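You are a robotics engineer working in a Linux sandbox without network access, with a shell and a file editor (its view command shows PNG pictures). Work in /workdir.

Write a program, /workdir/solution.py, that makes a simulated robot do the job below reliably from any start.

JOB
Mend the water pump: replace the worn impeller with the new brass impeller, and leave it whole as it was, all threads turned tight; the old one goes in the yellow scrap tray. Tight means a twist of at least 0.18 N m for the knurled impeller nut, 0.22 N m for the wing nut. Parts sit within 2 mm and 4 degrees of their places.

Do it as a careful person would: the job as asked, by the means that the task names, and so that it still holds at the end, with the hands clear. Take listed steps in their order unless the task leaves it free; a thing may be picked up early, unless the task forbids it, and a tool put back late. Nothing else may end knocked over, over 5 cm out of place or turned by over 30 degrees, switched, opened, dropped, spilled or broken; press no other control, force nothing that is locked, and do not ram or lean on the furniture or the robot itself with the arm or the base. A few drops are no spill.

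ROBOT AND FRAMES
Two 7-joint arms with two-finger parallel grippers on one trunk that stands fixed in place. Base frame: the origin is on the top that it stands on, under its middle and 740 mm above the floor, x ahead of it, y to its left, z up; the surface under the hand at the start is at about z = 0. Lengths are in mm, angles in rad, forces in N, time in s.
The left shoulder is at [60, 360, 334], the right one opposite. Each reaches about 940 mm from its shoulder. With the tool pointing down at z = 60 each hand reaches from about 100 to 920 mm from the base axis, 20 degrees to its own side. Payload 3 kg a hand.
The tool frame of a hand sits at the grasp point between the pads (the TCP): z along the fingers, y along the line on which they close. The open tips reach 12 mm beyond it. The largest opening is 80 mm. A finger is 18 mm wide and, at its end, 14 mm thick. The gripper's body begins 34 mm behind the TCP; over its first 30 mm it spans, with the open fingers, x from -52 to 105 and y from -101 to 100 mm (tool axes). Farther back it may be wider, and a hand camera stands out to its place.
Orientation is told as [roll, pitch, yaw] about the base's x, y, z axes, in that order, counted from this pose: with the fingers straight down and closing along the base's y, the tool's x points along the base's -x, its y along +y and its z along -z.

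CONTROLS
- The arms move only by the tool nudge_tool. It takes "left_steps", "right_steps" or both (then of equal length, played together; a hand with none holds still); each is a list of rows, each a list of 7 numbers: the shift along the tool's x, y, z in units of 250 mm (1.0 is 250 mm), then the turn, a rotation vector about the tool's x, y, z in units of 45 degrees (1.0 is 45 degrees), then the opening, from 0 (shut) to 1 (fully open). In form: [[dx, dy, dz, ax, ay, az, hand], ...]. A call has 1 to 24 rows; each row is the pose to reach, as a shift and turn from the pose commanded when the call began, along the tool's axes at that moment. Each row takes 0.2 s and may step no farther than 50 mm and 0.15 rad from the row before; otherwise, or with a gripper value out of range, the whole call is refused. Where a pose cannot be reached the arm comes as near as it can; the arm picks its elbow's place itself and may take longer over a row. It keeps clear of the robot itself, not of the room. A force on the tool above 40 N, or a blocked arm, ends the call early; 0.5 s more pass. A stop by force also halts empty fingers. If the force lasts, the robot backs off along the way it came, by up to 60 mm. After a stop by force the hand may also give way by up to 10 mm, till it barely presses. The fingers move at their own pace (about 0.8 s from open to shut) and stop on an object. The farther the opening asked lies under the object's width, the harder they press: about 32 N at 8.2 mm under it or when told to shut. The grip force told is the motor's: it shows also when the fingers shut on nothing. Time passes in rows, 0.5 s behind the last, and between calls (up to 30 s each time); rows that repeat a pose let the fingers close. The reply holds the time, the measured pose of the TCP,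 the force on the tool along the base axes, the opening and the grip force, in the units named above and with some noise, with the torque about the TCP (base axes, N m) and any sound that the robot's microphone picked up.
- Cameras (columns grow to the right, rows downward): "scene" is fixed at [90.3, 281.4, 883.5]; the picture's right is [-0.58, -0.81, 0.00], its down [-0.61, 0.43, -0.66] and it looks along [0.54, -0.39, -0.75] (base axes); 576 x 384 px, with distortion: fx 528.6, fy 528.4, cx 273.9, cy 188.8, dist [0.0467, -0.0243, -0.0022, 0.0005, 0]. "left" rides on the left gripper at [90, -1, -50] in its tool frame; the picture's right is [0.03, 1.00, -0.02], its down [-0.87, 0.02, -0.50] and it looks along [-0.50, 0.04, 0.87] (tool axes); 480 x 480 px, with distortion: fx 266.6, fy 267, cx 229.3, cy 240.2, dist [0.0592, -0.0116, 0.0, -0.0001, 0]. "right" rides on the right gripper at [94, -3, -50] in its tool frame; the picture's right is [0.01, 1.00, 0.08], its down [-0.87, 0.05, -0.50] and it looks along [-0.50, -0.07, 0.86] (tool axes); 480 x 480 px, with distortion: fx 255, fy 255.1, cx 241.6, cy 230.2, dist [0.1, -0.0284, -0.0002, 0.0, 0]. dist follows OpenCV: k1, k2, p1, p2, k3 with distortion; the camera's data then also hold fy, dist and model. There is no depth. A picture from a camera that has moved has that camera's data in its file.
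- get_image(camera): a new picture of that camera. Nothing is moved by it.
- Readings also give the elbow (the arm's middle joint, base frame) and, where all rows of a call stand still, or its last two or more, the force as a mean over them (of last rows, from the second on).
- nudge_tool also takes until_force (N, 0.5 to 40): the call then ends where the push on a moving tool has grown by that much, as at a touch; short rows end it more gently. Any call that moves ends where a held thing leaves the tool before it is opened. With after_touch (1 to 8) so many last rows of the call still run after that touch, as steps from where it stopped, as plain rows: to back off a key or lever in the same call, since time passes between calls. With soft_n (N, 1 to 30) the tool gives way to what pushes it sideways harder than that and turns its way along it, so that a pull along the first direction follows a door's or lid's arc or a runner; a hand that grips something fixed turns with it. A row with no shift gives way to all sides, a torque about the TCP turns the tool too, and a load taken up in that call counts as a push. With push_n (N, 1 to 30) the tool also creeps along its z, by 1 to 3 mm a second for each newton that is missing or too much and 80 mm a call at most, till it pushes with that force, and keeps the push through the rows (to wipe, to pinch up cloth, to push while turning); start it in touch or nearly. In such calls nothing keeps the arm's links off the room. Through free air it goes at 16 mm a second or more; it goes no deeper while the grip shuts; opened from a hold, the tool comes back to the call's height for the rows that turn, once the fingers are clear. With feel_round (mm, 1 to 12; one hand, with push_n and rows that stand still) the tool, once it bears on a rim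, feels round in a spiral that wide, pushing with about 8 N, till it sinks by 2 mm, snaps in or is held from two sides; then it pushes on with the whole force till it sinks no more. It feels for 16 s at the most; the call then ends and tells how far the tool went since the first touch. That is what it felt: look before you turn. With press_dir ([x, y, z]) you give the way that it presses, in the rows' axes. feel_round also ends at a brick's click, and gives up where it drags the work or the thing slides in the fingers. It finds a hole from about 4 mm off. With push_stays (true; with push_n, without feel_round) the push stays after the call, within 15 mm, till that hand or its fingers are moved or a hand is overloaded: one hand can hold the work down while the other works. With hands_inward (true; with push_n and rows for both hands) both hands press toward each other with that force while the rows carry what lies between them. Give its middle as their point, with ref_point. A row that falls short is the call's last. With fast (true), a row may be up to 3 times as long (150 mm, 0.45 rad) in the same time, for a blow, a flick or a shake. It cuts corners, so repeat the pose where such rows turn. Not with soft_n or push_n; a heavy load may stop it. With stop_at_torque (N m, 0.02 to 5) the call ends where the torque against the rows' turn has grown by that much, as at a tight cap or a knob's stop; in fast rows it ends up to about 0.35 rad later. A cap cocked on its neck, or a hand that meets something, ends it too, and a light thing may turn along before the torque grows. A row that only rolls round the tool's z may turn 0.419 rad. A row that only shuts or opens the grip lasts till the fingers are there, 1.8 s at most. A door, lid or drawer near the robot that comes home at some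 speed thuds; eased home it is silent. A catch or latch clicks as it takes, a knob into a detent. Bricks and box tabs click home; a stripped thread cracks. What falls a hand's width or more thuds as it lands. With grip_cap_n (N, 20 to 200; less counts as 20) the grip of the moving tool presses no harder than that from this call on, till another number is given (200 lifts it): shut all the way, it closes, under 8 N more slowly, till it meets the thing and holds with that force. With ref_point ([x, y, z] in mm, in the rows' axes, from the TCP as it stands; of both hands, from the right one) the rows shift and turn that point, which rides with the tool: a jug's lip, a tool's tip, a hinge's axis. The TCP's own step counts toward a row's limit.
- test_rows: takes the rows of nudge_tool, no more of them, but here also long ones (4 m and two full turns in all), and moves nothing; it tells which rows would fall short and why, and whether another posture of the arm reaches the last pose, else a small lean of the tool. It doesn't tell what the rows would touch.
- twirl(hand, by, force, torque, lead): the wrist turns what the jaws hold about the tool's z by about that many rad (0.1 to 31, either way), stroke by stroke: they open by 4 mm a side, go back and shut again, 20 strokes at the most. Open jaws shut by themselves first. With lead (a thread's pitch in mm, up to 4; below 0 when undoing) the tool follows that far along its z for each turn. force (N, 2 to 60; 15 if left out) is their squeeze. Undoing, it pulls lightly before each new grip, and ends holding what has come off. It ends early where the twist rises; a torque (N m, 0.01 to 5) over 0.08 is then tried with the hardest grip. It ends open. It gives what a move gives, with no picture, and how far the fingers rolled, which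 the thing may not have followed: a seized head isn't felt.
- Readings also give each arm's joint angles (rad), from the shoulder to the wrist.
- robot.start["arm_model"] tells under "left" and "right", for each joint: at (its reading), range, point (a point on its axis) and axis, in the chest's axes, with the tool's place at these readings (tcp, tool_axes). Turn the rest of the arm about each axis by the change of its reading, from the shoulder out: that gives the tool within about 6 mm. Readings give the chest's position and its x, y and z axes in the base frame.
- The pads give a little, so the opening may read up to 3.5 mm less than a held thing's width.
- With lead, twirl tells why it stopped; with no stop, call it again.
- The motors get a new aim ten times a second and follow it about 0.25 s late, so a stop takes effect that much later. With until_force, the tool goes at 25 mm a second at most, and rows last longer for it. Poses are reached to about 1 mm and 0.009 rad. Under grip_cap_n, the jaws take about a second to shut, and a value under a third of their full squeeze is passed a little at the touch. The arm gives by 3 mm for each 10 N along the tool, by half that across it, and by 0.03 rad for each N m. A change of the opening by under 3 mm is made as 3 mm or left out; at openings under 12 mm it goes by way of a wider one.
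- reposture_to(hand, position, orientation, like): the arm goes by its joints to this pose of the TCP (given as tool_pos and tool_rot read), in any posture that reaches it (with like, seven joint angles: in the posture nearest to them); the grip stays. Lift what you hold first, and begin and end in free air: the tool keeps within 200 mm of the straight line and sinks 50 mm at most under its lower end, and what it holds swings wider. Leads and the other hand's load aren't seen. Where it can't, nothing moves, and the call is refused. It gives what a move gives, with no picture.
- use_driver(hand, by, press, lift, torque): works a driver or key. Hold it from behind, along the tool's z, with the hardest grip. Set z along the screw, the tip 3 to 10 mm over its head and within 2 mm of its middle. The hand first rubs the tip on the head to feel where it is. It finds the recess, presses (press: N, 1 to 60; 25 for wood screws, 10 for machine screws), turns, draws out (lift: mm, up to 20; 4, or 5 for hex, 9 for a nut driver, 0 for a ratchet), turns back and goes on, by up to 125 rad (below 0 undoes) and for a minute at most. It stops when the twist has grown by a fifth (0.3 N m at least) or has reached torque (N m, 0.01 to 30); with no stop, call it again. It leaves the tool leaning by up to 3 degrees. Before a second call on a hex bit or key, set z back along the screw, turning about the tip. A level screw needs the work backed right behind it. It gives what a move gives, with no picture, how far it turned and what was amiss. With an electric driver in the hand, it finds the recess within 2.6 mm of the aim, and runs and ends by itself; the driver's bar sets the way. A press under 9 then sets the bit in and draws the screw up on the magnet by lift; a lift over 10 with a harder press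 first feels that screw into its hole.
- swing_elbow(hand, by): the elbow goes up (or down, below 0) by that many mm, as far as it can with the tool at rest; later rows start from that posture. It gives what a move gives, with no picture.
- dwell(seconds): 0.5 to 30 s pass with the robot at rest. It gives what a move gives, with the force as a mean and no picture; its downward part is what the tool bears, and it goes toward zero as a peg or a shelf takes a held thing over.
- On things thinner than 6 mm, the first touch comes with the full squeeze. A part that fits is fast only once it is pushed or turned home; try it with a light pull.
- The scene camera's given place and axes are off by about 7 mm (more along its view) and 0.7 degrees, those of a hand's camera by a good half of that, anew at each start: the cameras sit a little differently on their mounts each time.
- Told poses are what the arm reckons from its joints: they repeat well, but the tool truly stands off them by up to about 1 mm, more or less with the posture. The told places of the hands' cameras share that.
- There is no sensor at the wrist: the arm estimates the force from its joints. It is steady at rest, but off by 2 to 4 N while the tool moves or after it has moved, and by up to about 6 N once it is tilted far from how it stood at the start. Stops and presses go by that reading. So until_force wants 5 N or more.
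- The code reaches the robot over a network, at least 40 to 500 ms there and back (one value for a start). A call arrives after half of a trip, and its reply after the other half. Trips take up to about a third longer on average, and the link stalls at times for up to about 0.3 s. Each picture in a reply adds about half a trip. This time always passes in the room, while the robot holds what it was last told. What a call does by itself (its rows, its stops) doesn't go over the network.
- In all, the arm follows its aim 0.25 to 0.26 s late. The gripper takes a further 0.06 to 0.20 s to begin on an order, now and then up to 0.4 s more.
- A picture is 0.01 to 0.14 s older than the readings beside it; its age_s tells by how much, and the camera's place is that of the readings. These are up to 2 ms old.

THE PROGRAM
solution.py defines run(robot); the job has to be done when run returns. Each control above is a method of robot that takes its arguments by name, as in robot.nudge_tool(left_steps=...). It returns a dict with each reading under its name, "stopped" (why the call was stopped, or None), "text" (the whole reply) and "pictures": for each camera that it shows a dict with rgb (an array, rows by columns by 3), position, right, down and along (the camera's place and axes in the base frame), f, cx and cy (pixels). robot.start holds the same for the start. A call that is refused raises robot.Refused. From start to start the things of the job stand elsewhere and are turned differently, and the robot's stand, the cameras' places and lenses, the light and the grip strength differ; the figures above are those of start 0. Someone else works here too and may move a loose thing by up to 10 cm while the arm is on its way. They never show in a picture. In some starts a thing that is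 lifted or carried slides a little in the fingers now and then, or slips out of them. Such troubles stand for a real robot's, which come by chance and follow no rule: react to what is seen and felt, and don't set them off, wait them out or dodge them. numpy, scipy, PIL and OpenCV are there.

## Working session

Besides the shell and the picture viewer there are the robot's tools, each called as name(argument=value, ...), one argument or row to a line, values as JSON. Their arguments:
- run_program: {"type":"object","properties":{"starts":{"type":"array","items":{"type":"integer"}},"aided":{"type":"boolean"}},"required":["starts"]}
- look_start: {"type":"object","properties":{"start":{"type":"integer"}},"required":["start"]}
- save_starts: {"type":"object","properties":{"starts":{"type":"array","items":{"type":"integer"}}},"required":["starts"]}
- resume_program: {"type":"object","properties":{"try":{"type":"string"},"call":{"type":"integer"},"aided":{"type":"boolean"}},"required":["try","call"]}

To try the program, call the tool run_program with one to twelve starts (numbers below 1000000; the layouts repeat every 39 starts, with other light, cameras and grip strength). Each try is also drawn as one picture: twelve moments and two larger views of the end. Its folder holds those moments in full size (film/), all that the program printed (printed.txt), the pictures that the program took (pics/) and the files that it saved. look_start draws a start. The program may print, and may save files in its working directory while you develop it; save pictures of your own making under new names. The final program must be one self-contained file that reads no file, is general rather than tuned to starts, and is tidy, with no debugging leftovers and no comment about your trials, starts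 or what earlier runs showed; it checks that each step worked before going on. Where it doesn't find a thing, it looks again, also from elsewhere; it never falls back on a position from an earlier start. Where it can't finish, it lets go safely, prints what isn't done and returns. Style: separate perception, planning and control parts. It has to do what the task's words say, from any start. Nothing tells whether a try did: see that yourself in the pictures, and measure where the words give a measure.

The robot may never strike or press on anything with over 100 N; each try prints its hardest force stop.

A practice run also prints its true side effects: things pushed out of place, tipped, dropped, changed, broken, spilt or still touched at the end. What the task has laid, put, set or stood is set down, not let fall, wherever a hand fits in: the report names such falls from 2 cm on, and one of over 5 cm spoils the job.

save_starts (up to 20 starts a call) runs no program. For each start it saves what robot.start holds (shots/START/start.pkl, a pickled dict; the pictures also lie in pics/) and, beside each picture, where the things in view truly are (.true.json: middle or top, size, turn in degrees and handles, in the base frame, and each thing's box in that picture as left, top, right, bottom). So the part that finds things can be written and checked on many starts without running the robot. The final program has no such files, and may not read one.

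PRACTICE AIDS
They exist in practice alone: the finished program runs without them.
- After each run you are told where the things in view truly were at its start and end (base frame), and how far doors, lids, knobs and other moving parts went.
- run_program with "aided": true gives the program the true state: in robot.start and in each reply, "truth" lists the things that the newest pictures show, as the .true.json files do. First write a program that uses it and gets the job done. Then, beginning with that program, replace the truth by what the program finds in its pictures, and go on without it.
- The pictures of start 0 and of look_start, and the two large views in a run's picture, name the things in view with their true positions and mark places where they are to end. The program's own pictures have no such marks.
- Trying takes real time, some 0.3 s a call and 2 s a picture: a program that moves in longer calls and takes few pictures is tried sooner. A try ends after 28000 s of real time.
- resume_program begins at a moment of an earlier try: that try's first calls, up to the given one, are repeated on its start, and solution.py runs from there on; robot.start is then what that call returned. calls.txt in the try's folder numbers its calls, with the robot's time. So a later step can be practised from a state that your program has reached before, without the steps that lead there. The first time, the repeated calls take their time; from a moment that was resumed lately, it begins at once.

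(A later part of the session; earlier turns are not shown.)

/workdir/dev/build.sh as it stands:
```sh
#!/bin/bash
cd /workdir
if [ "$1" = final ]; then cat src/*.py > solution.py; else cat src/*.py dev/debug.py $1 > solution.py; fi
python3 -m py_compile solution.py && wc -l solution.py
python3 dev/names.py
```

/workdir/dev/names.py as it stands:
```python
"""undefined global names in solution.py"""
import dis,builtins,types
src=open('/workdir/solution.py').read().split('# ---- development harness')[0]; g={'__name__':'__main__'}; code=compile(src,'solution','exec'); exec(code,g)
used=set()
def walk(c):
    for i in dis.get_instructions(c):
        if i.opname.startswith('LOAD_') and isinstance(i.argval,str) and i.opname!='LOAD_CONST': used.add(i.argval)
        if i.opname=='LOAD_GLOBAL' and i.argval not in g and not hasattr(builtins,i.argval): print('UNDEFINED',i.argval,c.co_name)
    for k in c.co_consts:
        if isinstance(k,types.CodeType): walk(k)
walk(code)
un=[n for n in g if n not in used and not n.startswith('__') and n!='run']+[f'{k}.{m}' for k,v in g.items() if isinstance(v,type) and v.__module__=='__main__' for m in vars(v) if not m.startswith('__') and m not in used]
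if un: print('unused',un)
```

```bash
cd /workdir; cat src/i_seek.py src/h_hand.py
```

```text
# --------------------------------------------------------------------------------------
# Control: looking for the parts
# --------------------------------------------------------------------------------------

class Seeker:
    """Moves the hand's camera about to see where a part is now."""

    def __init__(self, hand):
        self.hand, self.arm, self.plan = hand, hand.arm, hand.plan
        self.patience = 3   # for searches that end without a sure sighting

    def look(self, target, height, roll, slant):
        arm = self.arm
        pose = arm.reach.viewpoint(target, height, roll, slant)
        with suppress(Refusal):
            arm.travel(pose, self.plan.passing_level(arm.aim, pose, None, 0))
        return arm.look()

    def look_round(self, part, place):
        """Pictures of a place from three sides, as close as suits the part."""
        views, self.arm.opening = [], WIDEST
        for roll in (2.1, 0, -2.1):
            with suppress(Refusal):
                self.hand.reach_to(self.plan.lookout(part, place, roll))
            views.append(self.arm.look())
        return views

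    def look_over(self, place):
        """Pictures of a place and its surroundings, from well above the pump."""
        self.arm.opening = WIDEST
        height = self.plan.level + CAMERA_BEHIND + 30 - place[2]
        return [self.look(place, height, roll, 0.35) for roll in np.linspace(-2.2, 2.2, 4)]

    @staticmethod
    def believe(part, score, seen, enough=SEEN):
        """Take a sighting for the part's pose if its score is good enough."""
        if score > enough:
            part.position, part.axes, part.lost = seen.position, seen.axes, False
        return score > enough

    def see_tray(self):
        """Look for the tray round its last place, and from higher up if it is not seen."""
        plan, place = self.plan, self.plan.tray.position
        for height, rolls in ((110, (-0.9, 0.9)), (170, (2.1, 0, -2.1))):
            views = [self.look(place, plan.level + height, roll, 0.12) for roll in rolls]
            tray = find_tray(views, plan.bench, place, 200)
            if tray:
                plan.tray = tray
                return
        raise Setback("the scrap tray is not in sight")

    def see_spot(self, spot):
        """Look at a place before it is used, in case the brass impeller now stands there."""
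        plan, spare = self.plan, self.plan.parts[-1]
        seen = find_spare(self.look_round(spare, spot), plan.pump, plan.bench, plan.tray)
        if seen:
            spare.position, spare.axes = seen.position, seen.axes

    def see_on_pump(self, part):
        """Look at the part's seat from two sides; True if it is there."""
        roll = math.copysign(1.3, self.arm.reach.roll(self.arm.aim))
        height = self.plan.level + CAMERA_BEHIND - part.seat[2]
        slant = math.atan2(CAMERA_AHEAD, height)
        views = [self.look(part.seat, height, roll * side, slant) for side in (1, -1)]
        return self.believe(part, *locate_on_seat(views, part))

    def see_on_bench(self, part, goal):
        """Look closely from where the hand would take the part; True if it stands there."""
        arm, plan = self.arm, self.plan
        beside = np.linalg.norm(arm.aim[:3] - part.position) < 80
        pose = arm.aim if beside else plan.grasp(part, goal)
        if pose is None:
            return self.believe(part, *self.inspect(part, part.middle), FOUND)
        arm.opening = opening_for(part)
        self.hand.reach_to(changed(pose, z=part.position[2] + part.kind.height + part.kind.radius / 2 + 42))
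        arm.grip(WIDEST)
        ground = plan.bench.under(part.position)
        return self.believe(part, *locate_standing([arm.look()], part, ground, plan.tray))

    def inspect(self, part, middle):
        """Look at a place from three sides; return the part's score and pose there."""
        plan, views = self.plan, self.look_round(part, middle)
        ground = middle - UP * part.height / 2
        if ground[2] > plan.bench.z + 60:
            standing = locate_on_seat(views, part)
        else:
            for view in views:
                view.hide(plan.pump.body())
            standing = locate_standing(views, part, plan.bench.under(ground), plan.tray)
        lying = locate_lying(views, part, ground, (-4, 0, 4))
        score, seen = standing if standing[0] > lying[0] - 0.06 else lying
        views_differ = np.ptp([view.position for view in views], axis=0).max() > 70
        return score * (views_differ and plan.has_room(part, seen)), seen

    def scan(self, part, centre, views):
        """Possible poses of a part round a place, by the pictures of it; the likeliest come first."""
        plan = self.plan
        bench, top = plan.hiding_places(part, centre)
        guesses = guess_lying(views, part, top, (-6, 0, 6) if part.kind.thread else range(-18, 19, 6))
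        for view in views:
            view.hide(plan.pump.body())
        guesses += guess_lying(views, part, bench, (0,))
        odds = [(score - apart(guess.position, part.position) / 1000, guess) for score, guess in guesses
                if score > GLIMPSED and plan.has_room(part, guess)]
        return [guess for _, guess in best_first(odds)]

    def glimpses(self, part):
        """Yield likely poses of a part, ever farther from where it last was, and then the doubtful ones."""
        start, doubtful = self.plan.bench.under(part.position), []
        looks = [(centre, self.look_over) for centre in self.plan.search_centres(start)]
        if all(apart(centre, start) > 100 for centre, _ in looks):
            looks.insert(0, (start, partial(self.look_round, part)))
        for centre, look in looks:
            guesses = self.scan(part, centre, look(centre))
            yield from guesses[:4]
            doubtful += guesses[4:]
        yield from sorted(doubtful, key=lambda guess: apart(guess.position, start))[:30]

    def hunt(self, part):
        """Search the bench and the top of the pump, with a close look at each glimpse of the part."""
        sightings, inspected = [(0, part)], []
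        for guess in self.glimpses(part):
            if all(apart(guess.middle, place) > 15 for place in inspected):
                inspected.append(guess.middle)
                score, seen = self.inspect(part, guess.middle)
                doubt = 0 if self.plan.in_the_open(part, seen) else CHANCE_FIT
                if self.believe(part, score, seen, FOUND + doubt if part.kind.thread else FOUND):
                    return
                sightings.append((score - doubt, seen))
        self.patience -= 1
        if not self.patience or not self.believe(part, *best_first(sightings)[0]):
            raise GiveUp(f"the {part.name} was not found")

    def find(self, part, goal_for):
        """Look where a part should be, and search for it if it is not there."""
        if not part.lost:
            seen = self.see_on_pump(part) if part.on_pump else self.see_on_bench(part, goal_for(part))
            part.lost = not seen
        if part.lost:
            self.hunt(part)


# --------------------------------------------------------------------------------------
# Control: taking, carrying and putting down
# --------------------------------------------------------------------------------------

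class Hand:
    """Moves among the things on the bench, and knows what it holds and how."""

    def __init__(self, arm, plan):
        self.arm, self.plan = arm, plan
        self.held = self.hold = self.target = None

    def reach_to(self, pose, hang=TIP_LENGTH):
        """Bring the hand to a pose, passing over everything unless it is nearly there."""
        arm, plan, self.target = self.arm, self.plan, pose
        pose = arm.reach.leaned(pose)
        if apart(arm.aim, pose) < 20 and abs(arm.aim[5] - pose[5]) < 0.15:
            arm.insist(arm.reach.raised(pose, arm.aim[2]), pose, stride=20, until_force=BUMP)
        else:
            free_down_to = plan.bench.z + 75 + hang if apart(pose, plan.pump.position) > 170 else np.inf
            arm.travel(pose, plan.passing_level(arm.aim, pose, self.held, hang), free_down_to)

    def seize(self, part, narrowest, widest):
        """Shut the fingers on a part and lift it a little."""
        arm, grasp = self.arm, self.arm.aim
        arm.grip(SHUT)
        if not narrowest < arm.width < widest:
            part.lost = not part.on_pump
            raise Setback(f"the fingers missed the {part.name}")
        self.held, self.hold = part, Hold.of(part, arm.pose)
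        self.hold.position[1] = 0   # the pads have centred it
        if not arm.go(changed(grasp, rise=8), stride=1.6, until_force=BUMP):
            arm.go(grasp)
            self.held = self.hold = None
            raise Setback(f"the {part.name} does not come away")

    def take(self, part, grasp):
        """Take a standing part, and draw it off its stud or shaft."""
        arm = self.arm
        arm.opening = opening_for(part)
        self.reach_to(changed(grasp, rise=(part.kind.height - part.kind.tips) * part.scale + 8))
        arm.settle(grasp)
        self.seize(part, 0.8 * part.width, 1.2 * part.width)
        if part.on_pump:
            arm.insist(changed(grasp, rise=20 if part.kind.thread else 48), stride=5, until_force=BUMP)

    def bring_out(self, part):
        """Take a part that has toppled or lies awkwardly, and put it down in the open."""
        arm = self.arm
        grasp, arm.opening = self.plan.rough_grasp(part)
        self.reach_to(changed(grasp, rise=30))
        part.lost = True
        arm.lower(grasp)
        self.seize(part, THINNEST, WIDEST)
        self.put_aside()

    def put_aside(self):
        pose = self.plan.righting(self.held, self.hold)
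        self.reach_to(changed(pose, rise=15), self.held.kind.height)
        self.arm.lower(pose)
        self.release()

    def check_hold(self):
        """See how the part sits in the fingers now."""
        pose = self.arm.pose
        score, seen = locate_in_hand(self.arm.look(), self.hold.part_at(self.held, pose))
        if score > SEEN:
            self.hold = Hold.of(seen, pose)

    def height_over(self, goal):
        self.check_hold()
        return self.hold.part_at(self.held, self.arm.pose).position[2] - goal.position[2]

    def carry(self, goal, clear):
        """Bring the held part to a height over its goal; return the hand's pose at the goal."""
        part = self.held
        cost, pose = self.plan.placing(part, self.hold, goal)
        if cost >= IMPOSSIBLE:
            self.put_aside()
            raise Setback(f"the {part.name} needs another grip")
        self.reach_to(changed(pose, rise=clear + 14), self.hold.position[2])
        self.check_hold()
        yaw = goal.nearest_yaw(self.hold.part_at(part, pose).yaw)
        pose = self.hold.hand_for(goal.position, yawed(yaw), pose[5])
        self.arm.settle(changed(pose, rise=clear))
        return pose

    def set_down(self, goal):
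        """Stand the held part on the bench or in the tray."""
        pose = self.carry(goal, 5)
        if self.arm.lower(pose) > 4 and self.height_over(goal) > 4:
            raise Setback(f"something lies under the {self.held.name}")
        self.release()

    def put_on(self, goal):
        """Put the held part over its studs or shaft."""
        arm, part, kind = self.arm, self.held, self.held.kind
        depth = (kind.entry - kind.seat - kind.thread) * part.scale
        slack = min(0.45 * depth, 3.5)
        pose = self.carry(goal, depth + 3)
        if arm.lower(pose) > slack:
            arm.feel_in()
            if self.height_over(goal) > slack:
                raise Setback(f"the {part.name} does not go on")
        self.release()

    def part_with(self, fallen):
        """Note where the held part has left the fingers."""
        part, there = self.held, self.hold.part_at(self.held, self.arm.pose)
        part.position, part.axes, part.fallen = there.position, yawed(there.yaw), fallen
        part.lost |= fallen
        self.held = self.hold = None

    def release(self):
        self.part_with(fallen=False)
        self.arm.grip(self.arm.width + 12)
        self.arm.go(changed(self.arm.aim, rise=25), stride=7)

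    def recover(self):
        """Find out whether the hand still holds its part, and get it clear."""
        arm = self.arm
        if self.held:
            arm.grip(SHUT)
        if self.held and arm.width < THINNEST:
            self.part_with(fallen=True)
        elif self.target is not None:
            self.plan.shunned.append(self.target)
        self.target = None
        if not self.held:
            arm.grip(max(arm.opening, arm.width + 12))
        arm.go(arm.reach.raised(arm.aim, self.plan.level), stride=15)
        if self.held and self.held.lost:
            self.put_aside()

    def withdraw(self):
        """Put down whatever the hand still holds, and lift it clear."""
        if self.held:
            with suppress(Setback, GiveUp):
                self.put_aside()
        if self.held:
            self.arm.lower(changed(self.arm.aim, z=self.plan.bench.z + TIP_LENGTH))
            self.release()
        self.arm.insist(self.arm.reach.raised(self.arm.aim, self.plan.level + 60), stride=15)
        return True
```

```bash
cd /workdir; cat src/j_nuts.py src/k_job.py src/g_survey.py
```

```text
# --------------------------------------------------------------------------------------
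# Control: turning the nuts
# --------------------------------------------------------------------------------------

UNDO, DO_UP = 1, -1
TWIST_LIMIT = {UNDO: 1.6, DO_UP: 0.5}


class NutDriver:
    """Turns a nut on the pump with the wrist, stroke by stroke.

    TIGHT is the twist that has to be felt, in N m; it leaves a margin for the readings' noise.
    """
    STROKE = TIGHT = HOVER = None

    def __init__(self, arm, nut, level, height, opening):
        self.arm, self.nut, self.level, self.opening = arm, nut, level, opening
        self.pitch, self.thread = nut.kind.pitch * nut.scale, nut.kind.thread * nut.scale
        self.middle = arm.reach.middle_yaw(nut.seat)
        self.seated = upright_pose(nut.seat + height * UP, self.middle)

    def stroke_ends(self, way):
        return self.middle - way * self.STROKE / 2, self.middle + way * self.STROKE / 2

    def engage(self, rise, yaw):
        """Bring the fingers down round the nut, which stands by rise over its seat."""
        self.arm.opening = self.opening
        self.arm.travel(changed(self.seated, rise + self.HOVER, yaw=yaw), self.level)
        self.arm.settle(changed(self.seated, rise, yaw=yaw))

    def spin(self, way, turns):
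        """Turn the nut; True if the fingers are left on it, ready to tighten it."""
        raise NotImplementedError

    def tighten(self):
        """Wind the nut home and let go of it; return the twist that it took."""
        raise NotImplementedError

    def let_go(self):
        """Open the fingers; return the clockwise twist that they were giving."""
        return self.arm.unload_twist(self.opening)

    def unscrew(self):
        self.spin(UNDO, max(self.thread - self.nut.rise, 0) / self.pitch + 1)
        self.let_go()

    def screw_down(self):
        """Turn the nut down its thread; return the twist that it took at the end."""
        ready = self.spin(DO_UP, max(self.nut.rise, 0) / self.pitch + 0.7)
        return self.tighten() if ready else 0.0


class WingNutDriver(NutDriver):
    """Turns a wing nut with the half open fingers as a fork, half a turn at each stroke."""
    STROKE, TIGHT, HOVER = PI + 0.4, 0.4, 18
    PLAY = 0.73     # of the wings in the fork, to each side

    def __init__(self, arm, nut, level):
        super().__init__(arm, nut, level, nut.height + 4.5, 20 * nut.scale)
        self.seated = changed(arm.reach.leaned(changed(self.seated, rise=20)), rise=-20)

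    def spin(self, way, turns):
        arm, nut = self.arm, self.nut
        first, last = self.stroke_ends(way)
        rise, highest = nut.rise, max(nut.rise, self.thread + 0.5)
        self.engage(rise, first + way * ((way * (nut.yaw - first) + 0.35) % PI - 0.35))
        for left in reversed(range(math.ceil(2 * turns) + 1)):
            if way == UNDO and not left:
                last = arm.reach.bearing(nut.seat) + self.PLAY  # leaves the wings easy to take
            share = max(0, abs(last - arm.aim[5]) - 0.4) / (2 * PI)
            rise = np.clip(rise + way * share * self.pitch, 0, highest)
            swing = 0.06 if way == DO_UP and rise <= 0.3 else 0.4
            if not arm.go(changed(self.seated, rise, yaw=last), swing=swing, stop_at_torque=TWIST_LIMIT[way]):
                return True
            eased, over = last - way * 0.14, rise + 12 + 35 * np.linalg.norm(self.seated[3:5])
            way_back = [changed(self.seated, height, yaw=yaw)
                        for height, yaw in ((rise, eased), (over, eased), (over, first), (rise, first))]
            anew = arm.elbow_astray
            if not arm.go(*way_back[:2 if anew or not left else 4], until_force=BUMP):
                break
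            if anew and left:
                self.engage(rise, first)
        return False

    def tighten(self):
        arm = self.arm
        for _ in range(15):
            height = min(arm.aim[2], self.seated[2] + 1)
            arm.go(changed(self.seated, z=height, yaw=arm.aim[5] - 0.035))
            if arm.twist > self.TIGHT + 0.27:
                return self.let_go()
        self.let_go()
        return 0.0

    def let_go(self):
        return self.arm.unload_twist(self.opening + 12)


class KnurledNutDriver(NutDriver):
    """Turns the knurled nut with a fresh grip at each stroke, till it has twice held firm."""
    STROKE, TIGHT, HOVER = 4.5, 0.24, 22

    def __init__(self, arm, nut, level):
        super().__init__(arm, nut, level, nut.kind.tips * nut.scale + TIP_LENGTH, nut.width + 10)

    def spin(self, way, turns):
        arm, nut = self.arm, self.nut
        first, last = self.stroke_ends(way)
        rise, highest = nut.rise, max(nut.rise, self.thread)
        share = self.STROKE / (2 * PI)
        self.engage(rise, first)
        for left in reversed(range(math.ceil(turns / share))):
            rise = np.clip(rise + way * share * self.pitch, 0, highest)
            arm.grip(SHUT)
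            if arm.width < 0.8 * nut.width:
                raise Setback(f"the fingers missed the {nut.name}")
            if not arm.go(changed(self.seated, rise, yaw=last), stop_at_torque=TWIST_LIMIT[way]):
                break
            self.let_go()
            if left and arm.elbow_astray:
                self.engage(rise, first)
            elif left:
                arm.insist(changed(self.seated, rise, yaw=first))
        return True

    def tighten(self):
        arm, twists = self.arm, [0.0]
        for more in (0.15, 0.2, 0.33, 0.1, 0.2, 0.15, 0.25):
            arm.grip(SHUT)
            arm.go(changed(arm.aim, yaw=arm.aim[5] - more), swing=0.05)
            twist = self.let_go()
            if min(twist, max(twists)) >= self.TIGHT:
                return twist
            twists.append(twist)
            if arm.aim[5] < self.middle - self.STROKE / 2:
                arm.insist(changed(arm.aim, yaw=arm.aim[5] + PI / 2))
        return 0.0


# --------------------------------------------------------------------------------------
# Control: the job
# --------------------------------------------------------------------------------------

def pursue(step, recover, tries):
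    """Repeat a step till it gives a result; after a setback, get clear first."""
    trouble = None
    for _ in range(tries):
        try:
            if trouble:
                recover()
            trouble = None
            result = step()
            if result:
                return result
        except Setback as setback:
            trouble = setback
            print(f"Trying again, as {setback}.")
    raise GiveUp(trouble or "it did not come right")


class Repair:
    """The steps of the job. Each looks first, and gives True only if it sees nothing left to do."""

    def __init__(self, arm, plan):
        self.arm, self.plan = arm, plan
        self.hand = Hand(arm, plan)
        self.seeker = Seeker(self.hand)

    def driver(self, nut):
        return (WingNutDriver if nut.kind is WING_NUT else KnurledNutDriver)(self.arm, nut, self.plan.level)

    def transfer(self, part, goal_for, put, arrived):
        """True if a part is seen at its goal; else take it and put it there."""
        hand = self.hand
        hand.target = None
        if not hand.held:
            self.seeker.find(part, goal_for)
            if arrived(part) and not part.fallen:
                return True
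            if part.on_pump and part.kind.thread:
                self.driver(part).unscrew()
                self.seeker.find(part, goal_for)
            grasp = self.plan.grasp(part, goal_for(part))
            if grasp is None:
                hand.bring_out(part)
                return False
            hand.take(part, grasp)
        put(goal_for(part))
        return False

    def park(self, part):
        if part.on_pump and not self.hand.held:
            self.seeker.see_spot(self.plan.parking(part).position)
        return self.transfer(part, self.plan.parking, self.hand.set_down, self.plan.parked)

    def scrap(self, part):
        def put_in_tray(_):
            self.seeker.see_tray()
            self.hand.set_down(self.plan.scrapping(part))

        return self.transfer(part, self.plan.scrapping, put_in_tray, self.plan.scrapped)

    def fit(self, part):
        return self.transfer(part, self.plan.seating, self.hand.put_on, self.plan.pump.bears)

    def screw_on(self, nut):
        if not self.fit(nut):
            return False
        driver = self.driver(nut)
        if nut.rise < 1.2 and nut.twist >= driver.TIGHT:
            print(f"The {nut.name} is tight at {nut.twist:.2f} N m.")
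            return True
        nut.twist = driver.screw_down()
        return False

    def steps(self):
        """The job in its order: what each step is called, its method, and its part."""
        *wing_nuts, cover, nut, worn, spare = self.plan.parts
        return [*[("take off", self.park, part) for part in (*wing_nuts, cover, nut)],
                ("scrap", self.scrap, worn),
                ("fit", self.fit, spare),
                ("screw on", self.screw_on, nut),
                ("fit", self.fit, cover),
                *[("screw on", self.screw_on, part) for part in wing_nuts],
                ("check on", self.scrap, worn)]

    def run(self):
        steps = self.steps()
        try:
            while steps:
                _, method, part = steps[0]
                pursue(partial(method, part), self.hand.recover, tries=20)
                steps.pop(0)
            print("The pump is mended.")
        except Exception as reason:     # whatever went wrong, the hand must still let go safely
            left = ", ".join(f"{verb} the {part.name}" for verb, _, part in steps)
            print(f"Giving up, as {reason}. Not done: {left}.")
        try:
            pursue(self.hand.withdraw, self.hand.recover, tries=3)
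        except GiveUp as reason:
            print(f"The hand may not be clear, as {reason}.")


def run(robot):
    survey = Survey(robot)
    try:
        plan = pursue(survey.map_out, survey.recover, tries=len(Survey.SHIFTS))
    except GiveUp as reason:
        print(f"Giving up, as {reason}. Not done: the whole job.")
    else:
        Repair(survey.arm, plan).run()
# --------------------------------------------------------------------------------------
# Control: the survey
# --------------------------------------------------------------------------------------

class Survey:
    """Finds the pump, chooses the arm to work with, and looks over the bench."""
    SHIFTS = np.array([(0, 0, 0), (60, 90, 0), (-70, 50, 0)])   # each round looks from elsewhere

    def __init__(self, robot):
        self.robot = robot
        self.arms = [Arm(robot, side) for side in ("left", "right")]
        self.arm = None
        self.level = 380.0
        self.shifts = iter(self.SHIFTS)

    def choose_arm(self, *places):
        """Take the arm that reaches the places best, and get the other out of its way."""
        arm, idle = sorted(self.arms, key=lambda arm: arm.reach.effort(places).max())
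        if arm is not self.arm:
            idle.fold_away(places[0])
        self.arm = arm
        arm.opening = WIDEST

    def look(self, target, height, roll, slant, tilt=0.0):
        with suppress(Refusal):
            self.arm.travel(self.arm.reach.viewpoint(target, height, roll, slant, tilt), self.level)
        return self.arm.look()

    def find_pump(self):
        """Look closely at the likeliest places, one after the other, till the pump is seen."""
        views = [View(picture) for picture in self.robot.start["pictures"].values()]
        tried = []
        while len(tried) < 8:
            spot = next(spot for spot in pump_candidates(views, 30)
                        if all(apart(spot, other) > 50 for other in tried))
            tried.append(spot)
            self.choose_arm(spot)
            for roll in (-self.arm.reach.roll_middle, self.arm.reach.roll_middle):
                views.append(self.look(spot + PUMP_TOP * UP, 240, roll, 0.35))
                pump = sight_pump(views[-1], spot)
                if pump:
                    return pump
            views.append(View(self.robot.get_image(camera="scene")["pictures"]["scene"]))
        raise GiveUp("the pump was not found")

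    def circle(self, pump):
        """Look at the pump from all round; measure it and the hand's camera."""
        arm = self.arm
        way = np.sign(arm.reach.roll_middle)
        middle = max(np.linalg.norm(pump.position) - 150, 275) * heading(yaw_of(pump.position))
        middle += yawed(pump.yaw) @ next(self.shifts)
        self.level = 330.0
        wide = [self.look(middle, height, way * roll, slant, tilt) for roll, (height, slant, tilt)
                in zip(np.linspace(-2.2, 2.2, 6), 3 * [(380, 0.52, 0), (415, 0.07, 0.45)])]
        pump, mount = measure_pump(wide, pump, arm.mount)
        self.level = working_level(pump)
        close = [self.look(pump.at(0, 0, PUMP_TOP), height, way * roll, slant) for roll, (height, slant)
                 in zip(np.linspace(2.2, -2.2, 4), 2 * [(120, 0.55), (95, 0.7)])]
        pump, arm.mount = measure_pump(wide + close, pump, mount)
        return pump, wide, close

    def map_out(self):
        """Measure the pump, map the bench and find the loose things; return a planner for them."""
        pump = self.find_pump()
        self.choose_arm(pump.at(-STUD_OFFSET, 0, 0), pump.at(STUD_OFFSET, 0, 0))
        pump, wide, close = self.circle(pump)
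        self.arm.reach.mind_wall_behind(pump)
        bench = Bench(wide + close, pump)
        tray = find_tray(wide, bench, pump.position, 600)
        if not tray:
            raise Setback("the scrap tray is not in sight")
        spare = find_spare(wide, pump, bench, tray)
        if not spare:
            raise Setback("the brass impeller is not in sight")
        bench.add_top(tray.holds(bench.places) | (apart(bench.places, spare.position) < 50))
        return Planner(self.arm.reach, pump, bench, tray, [*pump.parts(), spare])

    def recover(self):
        if self.arm:
            self.arm.go(self.arm.reach.raised(self.arm.aim, self.level), stride=15)
```

```bash
cd /workdir; dev/build.sh final; awk 'length>110' solution.py; cp solution.py dev/final_063.py; cp -r src dev/src_063; grep -n "open(\|truth\|pickle\|debug" solution.py; sed -n 1,60p solution.py
```

```text
2124 solution.py
1117:    def in_the_open(self, part, seen):
1857:                doubt = 0 if self.plan.in_the_open(part, seen) else CHANCE_FIT
"""Mend the water pump: open it, change the impeller for the brass one, and close it tight.

Lengths are in mm, angles in rad, and places in the robot's base frame. A hand pose is the
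vector (x, y, z, lean x, lean y, yaw): fingers down, turned by yaw, then tipped by the lean.
"""

import math
from contextlib import suppress
from dataclasses import dataclass, replace
from functools import partial
from itertools import product

import cv2
import numpy as np
from scipy.optimize import least_squares
from scipy.spatial.transform import Rotation


class Setback(Exception):
    """A step did not work out; it may be tried again."""


class Refusal(Setback):
    """The robot would not make a move."""


class GiveUp(Exception):
    """The job cannot be finished."""


# --------------------------------------------------------------------------------------
# Geometry
# --------------------------------------------------------------------------------------

PI = math.pi
UP = np.array([0.0, 0.0, 1.0])
FINGERS_DOWN = np.diag([-1.0, 1.0, -1.0])


def turn(vector):
    return Rotation.from_rotvec(vector).as_matrix()


def yawed(yaw):
    return turn([0, 0, yaw])


def heading(yaw):
    return np.array([math.cos(yaw), math.sin(yaw), 0.0])


def yaw_of(vector):
    return math.atan2(vector[1], vector[0])


def wrap(angle, period=2 * PI):
    return (angle + period / 2) % period - period / 2


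def angle_between(a, b, opposite):
```

run_program(
  starts=[291,344],
)

```text
start 291: the program ran to its end; ended at 1735 s after 849 calls; force stops 0; side effects: none; picture: runs/063_start291/film.png
truly, at the start (base frame, mm): new brass impeller middle [554.0, -81.0, 7.0], turned 93.0 degrees; pump inlet cover middle [646.0, -198.0, 150.0], turned 178.0 degrees; knurled impeller nut middle [646.0, -198.0, 149.0], turned 178.0 degrees; wing nut middle [712.0, -201.0, 146.0], turned -89.0 degrees; wing nut middle [581.0, -195.0, 147.0], turned -126.0 degrees; pan top [367.0, -218.0, -1.0], turned 173.0 degrees; leaflet middle [551.0, -475.0, 132.0], turned 178.0 degrees; yellow scrap tray middle [367.0, -218.0, 11.0], turned 173.0 degrees
truly, at the end (base frame, mm): new brass impeller middle [646.0, -198.0, 127.0], turned 178.0 degrees; pump inlet cover middle [647.0, -198.0, 150.0], turned 178.0 degrees; wing nut middle [712.0, -201.0, 146.0], turned -135.0 degrees; wing nut middle [581.0, -195.0, 146.0], turned 48.0 degrees; worn impeller middle [366.0, -218.0, 12.0], turned -180.0 degrees; pan top [367.0, -218.0, -1.0], turned 173.0 degrees; yellow scrap tray middle [367.0, -218.0, 11.0], turned 173.0 degrees; leaflet middle [551.0, -475.0, 132.0], turned 178.0 degrees
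The knurled nut is tight at 0.51 N m.
The first wing nut is tight at 0.88 N m.
The second wing nut is tight at 0.84 N m.
The pump is mended.

start 344: the program ran to its end; ended at 1648 s after 703 calls; force stops 0; side effects: none; picture: runs/063_start344/film.png
truly, at the start (base frame, mm): new brass impeller middle [13.0, -146.0, 5.0], turned -71.0 degrees; pump inlet cover middle [183.0, 42.0, 153.0], turned -97.0 degrees; knurled impeller nut middle [183.0, 42.0, 155.0], turned 141.0 degrees; wing nut middle [192.0, 110.0, 150.0], turned -78.0 degrees; wing nut middle [175.0, -25.0, 151.0], turned 14.0 degrees; leaflet middle [448.0, 88.0, 132.0], turned -96.0 degrees
truly, at the end (base frame, mm): pump inlet cover middle [183.0, 43.0, 153.0], turned -97.0 degrees; knurled impeller nut middle [183.0, 42.0, 153.0], turned 8.0 degrees; wing nut middle [192.0, 110.0, 149.0], turned 18.0 degrees; wing nut middle [175.0, -25.0, 149.0], turned 14.0 degrees; worn impeller middle [255.0, -219.0, 9.0], turned -164.0 degrees; pan top [242.0, -232.0, -4.0], turned -83.0 degrees; yellow scrap tray middle [242.0, -232.0, 7.0], turned -83.0 degrees; leaflet middle [448.0, 88.0, 132.0], turned -96.0 degrees
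Trying again, as the arm refused a move (it found no way there; nothing moved).
The knurled nut is tight at 0.45 N m.
The first wing nut is tight at 0.72 N m.
The second wing nut is tight at 0.67 N m.
The pump is mended.
```

run_program(
  starts=[300,301,302,303,304,306,307,308,309,310,311,383],
)

```text
start 300: the program ran to its end; ended at 1874 s after 891 calls; force stops 0; side effects: none; picture: runs/064_start300/film.png
truly, at the start (base frame, mm): new brass impeller middle [565.0, 377.0, 4.0], turned 121.0 degrees; pump inlet cover middle [754.0, 374.0, 150.0], turned -144.0 degrees; knurled impeller nut middle [754.0, 374.0, 150.0], turned -144.0 degrees; wing nut middle [808.0, 414.0, 148.0], turned 175.0 degrees; wing nut middle [700.0, 334.0, 147.0], turned 9.0 degrees; pan top [506.0, 223.0, -6.0], turned -128.0 degrees; yellow scrap tray middle [506.0, 223.0, 5.0], turned -128.0 degrees
truly, at the end (base frame, mm): pump inlet cover middle [754.0, 375.0, 150.0], turned -144.0 degrees; knurled impeller nut middle [754.0, 374.0, 150.0], turned -115.0 degrees; wing nut middle [808.0, 414.0, 146.0], turned -39.0 degrees; wing nut middle [700.0, 334.0, 146.0], turned -46.0 degrees; worn impeller middle [506.0, 220.0, 8.0], turned -180.0 degrees; pan top [506.0, 223.0, -6.0], turned -128.0 degrees; yellow scrap tray middle [506.0, 223.0, 5.0], turned -128.0 degrees; leaflet middle [870.0, 112.0, 132.0], turned -145.0 degrees
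Trying again, as the part slipped out of the fingers.
The knurled nut is tight at 0.25 N m.
The first wing nut is tight at 0.81 N m.
The second wing nut is tight at 0.76 N m.
The pump is mended.

start 301: the program ran to its end; ended at 1826 s after 929 calls; force stops 0; side effects: none; picture: runs/064_start301/film.png
truly, at the start (base frame, mm): new brass impeller middle [464.0, 222.0, 5.0], turned 110.0 degrees; pump inlet cover middle [746.0, 279.0, 157.0], turned -148.0 degrees; wing nut middle [806.0, 316.0, 154.0], turned 15.0 degrees; wing nut middle [687.0, 241.0, 154.0], turned 127.0 degrees; pan top [602.0, 150.0, -5.0], turned -177.0 degrees
truly, at the end (base frame, mm): pump inlet cover middle [746.0, 278.0, 157.0], turned -148.0 degrees; wing nut middle [806.0, 316.0, 153.0], turned -61.0 degrees; wing nut middle [687.0, 241.0, 153.0], turned 108.0 degrees; worn impeller middle [604.0, 149.0, 9.0], turned -45.0 degrees; pan top [602.0, 150.0, -5.0], turned -177.0 degrees; yellow scrap tray middle [602.0, 150.0, 6.0], turned -177.0 degrees; leaflet middle [920.0, 67.0, 129.0], turned -150.0 degrees
The knurled nut is tight at 0.30 N m.
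Trying again, as the part slipped out of the fingers.
The first wing nut is tight at 0.92 N m.
Trying again, as the part slipped out of the fingers.
The second wing nut is tight at 0.83 N m.
The pump is mended.

start 302: the program ran to its end; ended at 1385 s after 704 calls; force stops 0; side effects: none; picture: runs/064_start302/film.png
truly, at the start (base frame, mm): new brass impeller middle [344.0, -108.0, 15.0], turned 149.0 degrees; pump inlet cover middle [648.0, -254.0, 181.0], turned 176.0 degrees; knurled impeller nut middle [648.0, -254.0, 182.0], turned -99.0 degrees; wing nut middle [724.0, -260.0, 176.0], turned 176.0 degrees; wing nut middle [572.0, -249.0, 178.0], turned -146.0 degrees; pan top [363.0, -287.0, 4.0], turned -178.0 degrees
truly, at the end (base frame, mm): new brass impeller middle [648.0, -254.0, 154.0], turned 116.0 degrees; pump inlet cover middle [648.0, -254.0, 181.0], turned 176.0 degrees; knurled impeller nut middle [648.0, -254.0, 180.0], turned -53.0 degrees; wing nut middle [724.0, -260.0, 176.0], turned 138.0 degrees; wing nut middle [572.0, -249.0, 176.0], turned -41.0 degrees; worn impeller middle [361.0, -288.0, 19.0], turned 163.0 degrees; pan top [363.0, -287.0, 4.0], turned -178.0 degrees; yellow scrap tray middle [363.0, -287.0, 16.0], turned -178.0 degrees; leaflet middle [675.0, -520.0, 128.0], turned 172.0 degrees
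The knurled nut is tight at 0.26 N m.
The first wing nut is tight at 0.73 N m.
The second wing nut is tight at 0.83 N m.
The pump is mended.

start 303: the program ran to its end; ended at 1659 s after 875 calls; force stops 0; side effects: none; picture: runs/064_start303/film.png
truly, at the start (base frame, mm): new brass impeller middle [553.0, 308.0, 13.0], turned -22.0 degrees; pump inlet cover middle [768.0, 289.0, 167.0], turned -149.0 degrees; knurled impeller nut middle [768.0, 289.0, 168.0], turned 74.0 degrees; wing nut middle [829.0, 325.0, 164.0], turned 29.0 degrees; wing nut middle [708.0, 252.0, 162.0], turned -149.0 degrees; pan top [531.0, 109.0, 3.0], turned -157.0 degrees; yellow scrap tray middle [531.0, 109.0, 13.0], turned -157.0 degrees
truly, at the end (base frame, mm): pump inlet cover middle [769.0, 289.0, 166.0], turned -149.0 degrees; wing nut middle [829.0, 325.0, 162.0], turned 142.0 degrees; wing nut middle [708.0, 252.0, 162.0], turned -53.0 degrees; worn impeller middle [532.0, 107.0, 17.0], turned 150.0 degrees; pan top [531.0, 109.0, 3.0], turned -157.0 degrees; yellow scrap tray middle [531.0, 109.0, 13.0], turned -157.0 degrees
The knurled nut is tight at 0.42 N m.
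The first wing nut is tight at 0.90 N m.
The second wing nut is tight at 1.12 N m.
The pump is mended.

start 304: the program ran to its end; ended at 1578 s after 806 calls; force stops 0; side effects: none; picture: runs/064_start304/film.png
truly, at the start (base frame, mm): new brass impeller middle [509.0, 81.0, 11.0], turned 108.0 degrees; pump inlet cover middle [712.0, -7.0, 170.0], turned -168.0 degrees; knurled impeller nut middle [712.0, -7.0, 170.0], turned -37.0 degrees; wing nut middle [784.0, 8.0, 166.0], turned -168.0 degrees; wing nut middle [640.0, -22.0, 169.0], turned -106.0 degrees; pan top [449.0, -174.0, 0.0], turned 164.0 degrees
truly, at the end (base frame, mm): pump inlet cover middle [711.0, -7.0, 170.0], turned -168.0 degrees; knurled impeller nut middle [712.0, -7.0, 170.0], turned 25.0 degrees; wing nut middle [784.0, 8.0, 166.0], turned 53.0 degrees; wing nut middle [640.0, -22.0, 166.0], turned -141.0 degrees; worn impeller middle [451.0, -174.0, 15.0], turned -165.0 degrees; pan top [449.0, -174.0, 0.0], turned 164.0 degrees; yellow scrap tray middle [449.0, -174.0, 11.0], turned 164.0 degrees; leaflet middle [822.0, -190.0, 120.0], turned -161.0 degrees
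The knurled nut is tight at 0.36 N m.
The first wing nut is tight at 0.72 N m.
The second wing nut is tight at 0.61 N m.
The pump is mended.

start 306: the program ran to its end; ended at 1433 s after 805 calls; force stops 0; side effects: none; picture: runs/064_start306/film.png
truly, at the start (base frame, mm): new brass impeller middle [555.0, -108.0, 6.0], turned 144.0 degrees; pump inlet cover middle [624.0, -244.0, 155.0], turned 176.0 degrees; knurled impeller nut middle [624.0, -244.0, 155.0], turned 162.0 degrees; wing nut middle [692.0, -249.0, 151.0], turned 176.0 degrees; wing nut middle [556.0, -240.0, 151.0], turned 176.0 degrees; pan top [413.0, -267.0, -3.0], turned 29.0 degrees; leaflet middle [544.0, -525.0, 131.0], turned 175.0 degrees; yellow scrap tray middle [413.0, -267.0, 8.0], turned 29.0 degrees
truly, at the end (base frame, mm): new brass impeller middle [625.0, -244.0, 131.0], turned -123.0 degrees; pump inlet cover middle [624.0, -244.0, 155.0], turned 177.0 degrees; knurled impeller nut middle [624.0, -244.0, 154.0], turned 67.0 degrees; wing nut middle [692.0, -249.0, 151.0], turned -176.0 degrees; wing nut middle [556.0, -240.0, 151.0], turned 4.0 degrees; worn impeller middle [412.0, -268.0, 10.0], turned -165.0 degrees; pan top [413.0, -267.0, -3.0], turned 29.0 degrees; yellow scrap tray middle [413.0, -267.0, 8.0], turned 29.0 degrees; leaflet middle [544.0, -525.0, 131.0], turned 175.0 degrees
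The knurled nut is tight at 0.37 N m.
The first wing nut is tight at 0.62 N m.
The second wing nut is tight at 0.75 N m.
The pump is mended.

start 307: the program ran to its end; ended at 1918 s after 992 calls; force stops 0; side effects: none; picture: runs/064_start307/film.png
truly, at the start (base frame, mm): new brass impeller middle [521.0, 56.0, 9.0], turned -33.0 degrees; pump inlet cover middle [725.0, -21.0, 176.0], turned -171.0 degrees; knurled impeller nut middle [725.0, -21.0, 178.0], turned 79.0 degrees; wing nut middle [801.0, -10.0, 172.0], turned -171.0 degrees; wing nut middle [649.0, -33.0, 172.0], turned -171.0 degrees; pan top [432.0, -129.0, -2.0], turned -154.0 degrees
truly, at the end (base frame, mm): new brass impeller middle [725.0, -21.0, 150.0], turned -51.0 degrees; pump inlet cover middle [725.0, -21.0, 176.0], turned -171.0 degrees; knurled impeller nut middle [725.0, -21.0, 176.0], turned 25.0 degrees; wing nut middle [801.0, -10.0, 172.0], turned 151.0 degrees; wing nut middle [649.0, -33.0, 172.0], turned 40.0 degrees; worn impeller middle [432.0, -132.0, 13.0], turned -160.0 degrees; pan top [432.0, -129.0, -2.0], turned -154.0 degrees; yellow scrap tray middle [432.0, -129.0, 8.0], turned -154.0 degrees
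The knurled nut is tight at 0.37 N m.
The first wing nut is tight at 0.87 N m.
Trying again, as the part slipped out of the fingers.
The second wing nut is tight at 1.19 N m.
The pump is mended.

start 308: the program ran to its end; ended at 1969 s after 866 calls; force stops 0; side effects: none; picture: runs/064_start308/film.png
truly, at the start (base frame, mm): new brass impeller middle [341.0, -84.0, 13.0], turned -5.0 degrees; pump inlet cover middle [643.0, -222.0, 167.0], turned -177.0 degrees; knurled impeller nut middle [643.0, -222.0, 168.0], turned -59.0 degrees; wing nut middle [714.0, -219.0, 164.0], turned -75.0 degrees; wing nut middle [572.0, -226.0, 166.0], turned -86.0 degrees; pan top [432.0, -234.0, 3.0], turned -167.0 degrees; leaflet middle [615.0, -504.0, 142.0], turned -176.0 degrees
truly, at the end (base frame, mm): new brass impeller middle [643.0, -223.0, 143.0], turned -58.0 degrees; pump inlet cover middle [644.0, -223.0, 167.0], turned -177.0 degrees; knurled impeller nut middle [643.0, -222.0, 167.0], turned -31.0 degrees; wing nut middle [714.0, -219.0, 163.0], turned -128.0 degrees; wing nut middle [572.0, -226.0, 163.0], turned -163.0 degrees; worn impeller middle [432.0, -235.0, 17.0], turned 180.0 degrees; pan top [432.0, -234.0, 3.0], turned -167.0 degrees; yellow scrap tray middle [432.0, -234.0, 14.0], turned -167.0 degrees; leaflet middle [615.0, -504.0, 142.0], turned -176.0 degrees
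Trying again, as the part slipped out of the fingers.
The knurled nut is tight at 0.45 N m.
The first wing nut is tight at 0.62 N m.
The second wing nut is tight at 0.54 N m.
The pump is mended.

start 309: the program ran to its end; ended at 1744 s after 861 calls; force stops 0; side effects: none; picture: runs/064_start309/film.png
truly, at the start (base frame, mm): new brass impeller middle [403.0, -75.0, 8.0], turned -6.0 degrees; pump inlet cover middle [662.0, -223.0, 168.0], turned 177.0 degrees; knurled impeller nut middle [662.0, -223.0, 170.0], turned -5.0 degrees; wing nut middle [735.0, -226.0, 166.0], turned 27.0 degrees; wing nut middle [588.0, -219.0, 164.0], turned 177.0 degrees; pan top [352.0, -297.0, -2.0], turned 146.0 degrees; leaflet middle [670.0, -486.0, 130.0], turned 178.0 degrees
truly, at the end (base frame, mm): new brass impeller middle [662.0, -223.0, 143.0], turned -2.0 degrees; pump inlet cover middle [662.0, -222.0, 168.0], turned 178.0 degrees; knurled impeller nut middle [662.0, -223.0, 168.0], turned -58.0 degrees; wing nut middle [735.0, -226.0, 164.0], turned -144.0 degrees; wing nut middle [588.0, -219.0, 164.0], turned -124.0 degrees; worn impeller middle [364.0, -295.0, 12.0], turned 136.0 degrees; pan top [352.0, -297.0, -2.0], turned 146.0 degrees; yellow scrap tray middle [352.0, -297.0, 10.0], turned 146.0 degrees; leaflet middle [670.0, -486.0, 130.0], turned 178.0 degrees
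The knurled nut is tight at 0.25 N m.
The first wing nut is tight at 0.90 N m.
The second wing nut is tight at 0.88 N m.
The pump is mended.

start 310: the program ran to its end; ended at 1728 s after 769 calls; force stops 0; side effects: none; picture: runs/064_start310/film.png
truly, at the start (base frame, mm): new brass impeller middle [441.0, -98.0, 12.0], turned 10.0 degrees; pump inlet cover middle [621.0, -195.0, 170.0], turned -178.0 degrees; knurled impeller nut middle [621.0, -195.0, 172.0], turned 32.0 degrees; wing nut middle [694.0, -192.0, 168.0], turned -92.0 degrees; wing nut middle [549.0, -198.0, 168.0], turned 1.0 degrees; pan top [377.0, -335.0, 2.0], turned -157.0 degrees
truly, at the end (base frame, mm): new brass impeller middle [621.0, -195.0, 145.0], turned 63.0 degrees; pump inlet cover middle [622.0, -195.0, 170.0], turned -178.0 degrees; knurled impeller nut middle [621.0, -195.0, 170.0], turned -81.0 degrees; wing nut middle [694.0, -192.0, 166.0], turned -12.0 degrees; wing nut middle [549.0, -198.0, 166.0], turned -17.0 degrees; worn impeller middle [378.0, -337.0, 16.0], turned 180.0 degrees; pan top [377.0, -335.0, 2.0], turned -157.0 degrees; yellow scrap tray middle [377.0, -335.0, 13.0], turned -157.0 degrees; leaflet middle [708.0, -432.0, 123.0], turned 179.0 degrees
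Trying again, as the part slipped out of the fingers.
Trying again, as the fingers missed the brass impeller.
The knurled nut is tight at 0.24 N m.
Trying again, as the part slipped out of the fingers.
The first wing nut is tight at 0.63 N m.
The second wing nut is tight at 0.87 N m.
The pump is mended.

start 311: the program ran to its end; ended at 1441 s after 782 calls; force stops 0; side effects: none; picture: runs/064_start311/film.png
truly, at the start (base frame, mm): new brass impeller middle [388.0, -126.0, 12.0], turned -49.0 degrees; pump inlet cover middle [643.0, -246.0, 166.0], turned 175.0 degrees; knurled impeller nut middle [643.0, -246.0, 166.0], turned -73.0 degrees; wing nut middle [713.0, -252.0, 162.0], turned -69.0 degrees; wing nut middle [572.0, -240.0, 163.0], turned 141.0 degrees; pan top [336.0, -287.0, 2.0], turned 173.0 degrees
truly, at the end (base frame, mm): new brass impeller middle [642.0, -246.0, 142.0], turned -64.0 degrees; pump inlet cover middle [643.0, -246.0, 166.0], turned 176.0 degrees; knurled impeller nut middle [643.0, -246.0, 166.0], turned -176.0 degrees; wing nut middle [713.0, -252.0, 162.0], turned 40.0 degrees; wing nut middle [572.0, -240.0, 162.0], turned -135.0 degrees; worn impeller middle [359.0, -283.0, 16.0], turned 150.0 degrees; pan top [336.0, -287.0, 2.0], turned 173.0 degrees; yellow scrap tray middle [336.0, -287.0, 12.0], turned 173.0 degrees; leaflet middle [698.0, -473.0, 132.0], turned 162.0 degrees
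The knurled nut is tight at 0.34 N m.
The first wing nut is tight at 1.00 N m.
The second wing nut is tight at 0.91 N m.
The pump is mended.

start 383: the program ran to its end; ended at 1465 s after 701 calls; force stops 0; side effects: none; picture: runs/064_start383/film.png
truly, at the start (base frame, mm): new brass impeller middle [13.0, -146.0, 5.0], turned -71.0 degrees; pump inlet cover middle [183.0, 42.0, 153.0], turned -97.0 degrees; knurled impeller nut middle [183.0, 42.0, 155.0], turned 141.0 degrees; wing nut middle [192.0, 110.0, 150.0], turned -78.0 degrees; wing nut middle [175.0, -25.0, 151.0], turned 14.0 degrees; pan top [242.0, -232.0, -4.0], turned -83.0 degrees; leaflet middle [448.0, 88.0, 132.0], turned -96.0 degrees; yellow scrap tray middle [242.0, -232.0, 7.0], turned -83.0 degrees
truly, at the end (base frame, mm): pump inlet cover middle [183.0, 42.0, 153.0], turned -97.0 degrees; knurled impeller nut middle [183.0, 42.0, 153.0], turned -168.0 degrees; wing nut middle [192.0, 110.0, 149.0], turned 16.0 degrees; wing nut middle [175.0, -25.0, 149.0], turned 18.0 degrees; worn impeller middle [256.0, -221.0, 9.0], turned -150.0 degrees; pan top [242.0, -232.0, -4.0], turned -83.0 degrees; yellow scrap tray middle [242.0, -232.0, 7.0], turned -83.0 degrees; leaflet middle [448.0, 88.0, 132.0], turned -96.0 degrees
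Trying again, as the arm refused a move (it found no way there; nothing moved).
The knurled nut is tight at 0.27 N m.
The first wing nut is tight at 0.63 N m.
The second wing nut is tight at 0.64 N m.
The pump is mended.
```

```bash
cd /workdir/dev; cat inside.py; ls ../runs/064_start301 | head; ls ../runs/064_start301/film | head -20
```

```text
import sys, glob, json, numpy as np, cv2
def proj(c, p):
    A=np.array([c['right'],c['down'],c['along']]); l=(np.asarray(p,float)-c['position'])@A.T
    return l[...,:2]/l[...,2:]*c['f']+[c['cx'],c['cy']], l[...,2]
def tile(run, mid):
    s=mid[2]/155.; best=None
    for f in sorted(glob.glob(f'../runs/{run}/pics/*.png'), key=lambda f:int(f.split('/')[-1].split('_')[0])):
        if 'scene' in f: continue
        try: c=json.load(open(f[:-3]+'json'))
        except Exception: continue
        a=np.arange(40)*np.pi/20; pts=np.c_[28*np.cos(a),28*np.sin(a),0*a]+[mid[0],mid[1],mid[2]-30]
        px,d=proj(c,pts)
        if d.min()<30 or d.mean()>230 or px.min()<0 or px.max()>479: continue
        im=cv2.imread(f); v=im[px[:,1].astype(int),px[:,0].astype(int)].astype(float)
        if np.mean((v[:,2]>1.7*v[:,0])&(v[:,2]>60))>0.5: best=(f,im,c)
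    if best is None: return np.zeros((320,320,3),np.uint8)
    f,im,c=best; p,d=proj(c,[mid[0],mid[1],mid[2]-20]); r=int(85*c['f']/d)
    t=cv2.resize(cv2.getRectSubPix(im,(2*r,2*r),tuple(map(float,p))),(320,320),interpolation=cv2.INTER_CUBIC)
    cv2.putText(t,run[4:]+' '+f.split('/')[-1][:-4],(4,18),0,0.55,(255,255,255),2); return t
R=eval(sys.argv[2]); T=[tile(f'{sys.argv[1]}_start{k}',v) for k,v in R.items()]
while len(T)%4: T.append(T[0]*0)
cv2.imwrite(f'inside_{sys.argv[1]}.png',np.vstack([np.hstack(T[i:i+4]) for i in range(0,len(T),4)]))
calls.txt
film
film.png
pics
printed.txt
solution.py
00_0s.png
01_60s.png
02_112s.png
03_182s.png
04_285s.png
05_450s.png
06_622s.png
07_813s.png
08_1002s.png
09_1234s.png
10_1534s.png
11_1826s.png
```

```bash
cd /workdir/dev; python inside.py 064 "{300:(754,375,150),301:(746,278,157),302:(648,-254,181),303:(769,289,166),304:(711,-7,170),306:(624,-244,155),310:(622,-195,170),383:(183,42,153)}"; ls -la inside_064.png
```

```text
-rw-r--r-- 1 agent agent 1220316 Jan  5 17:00 inside_064.png
```

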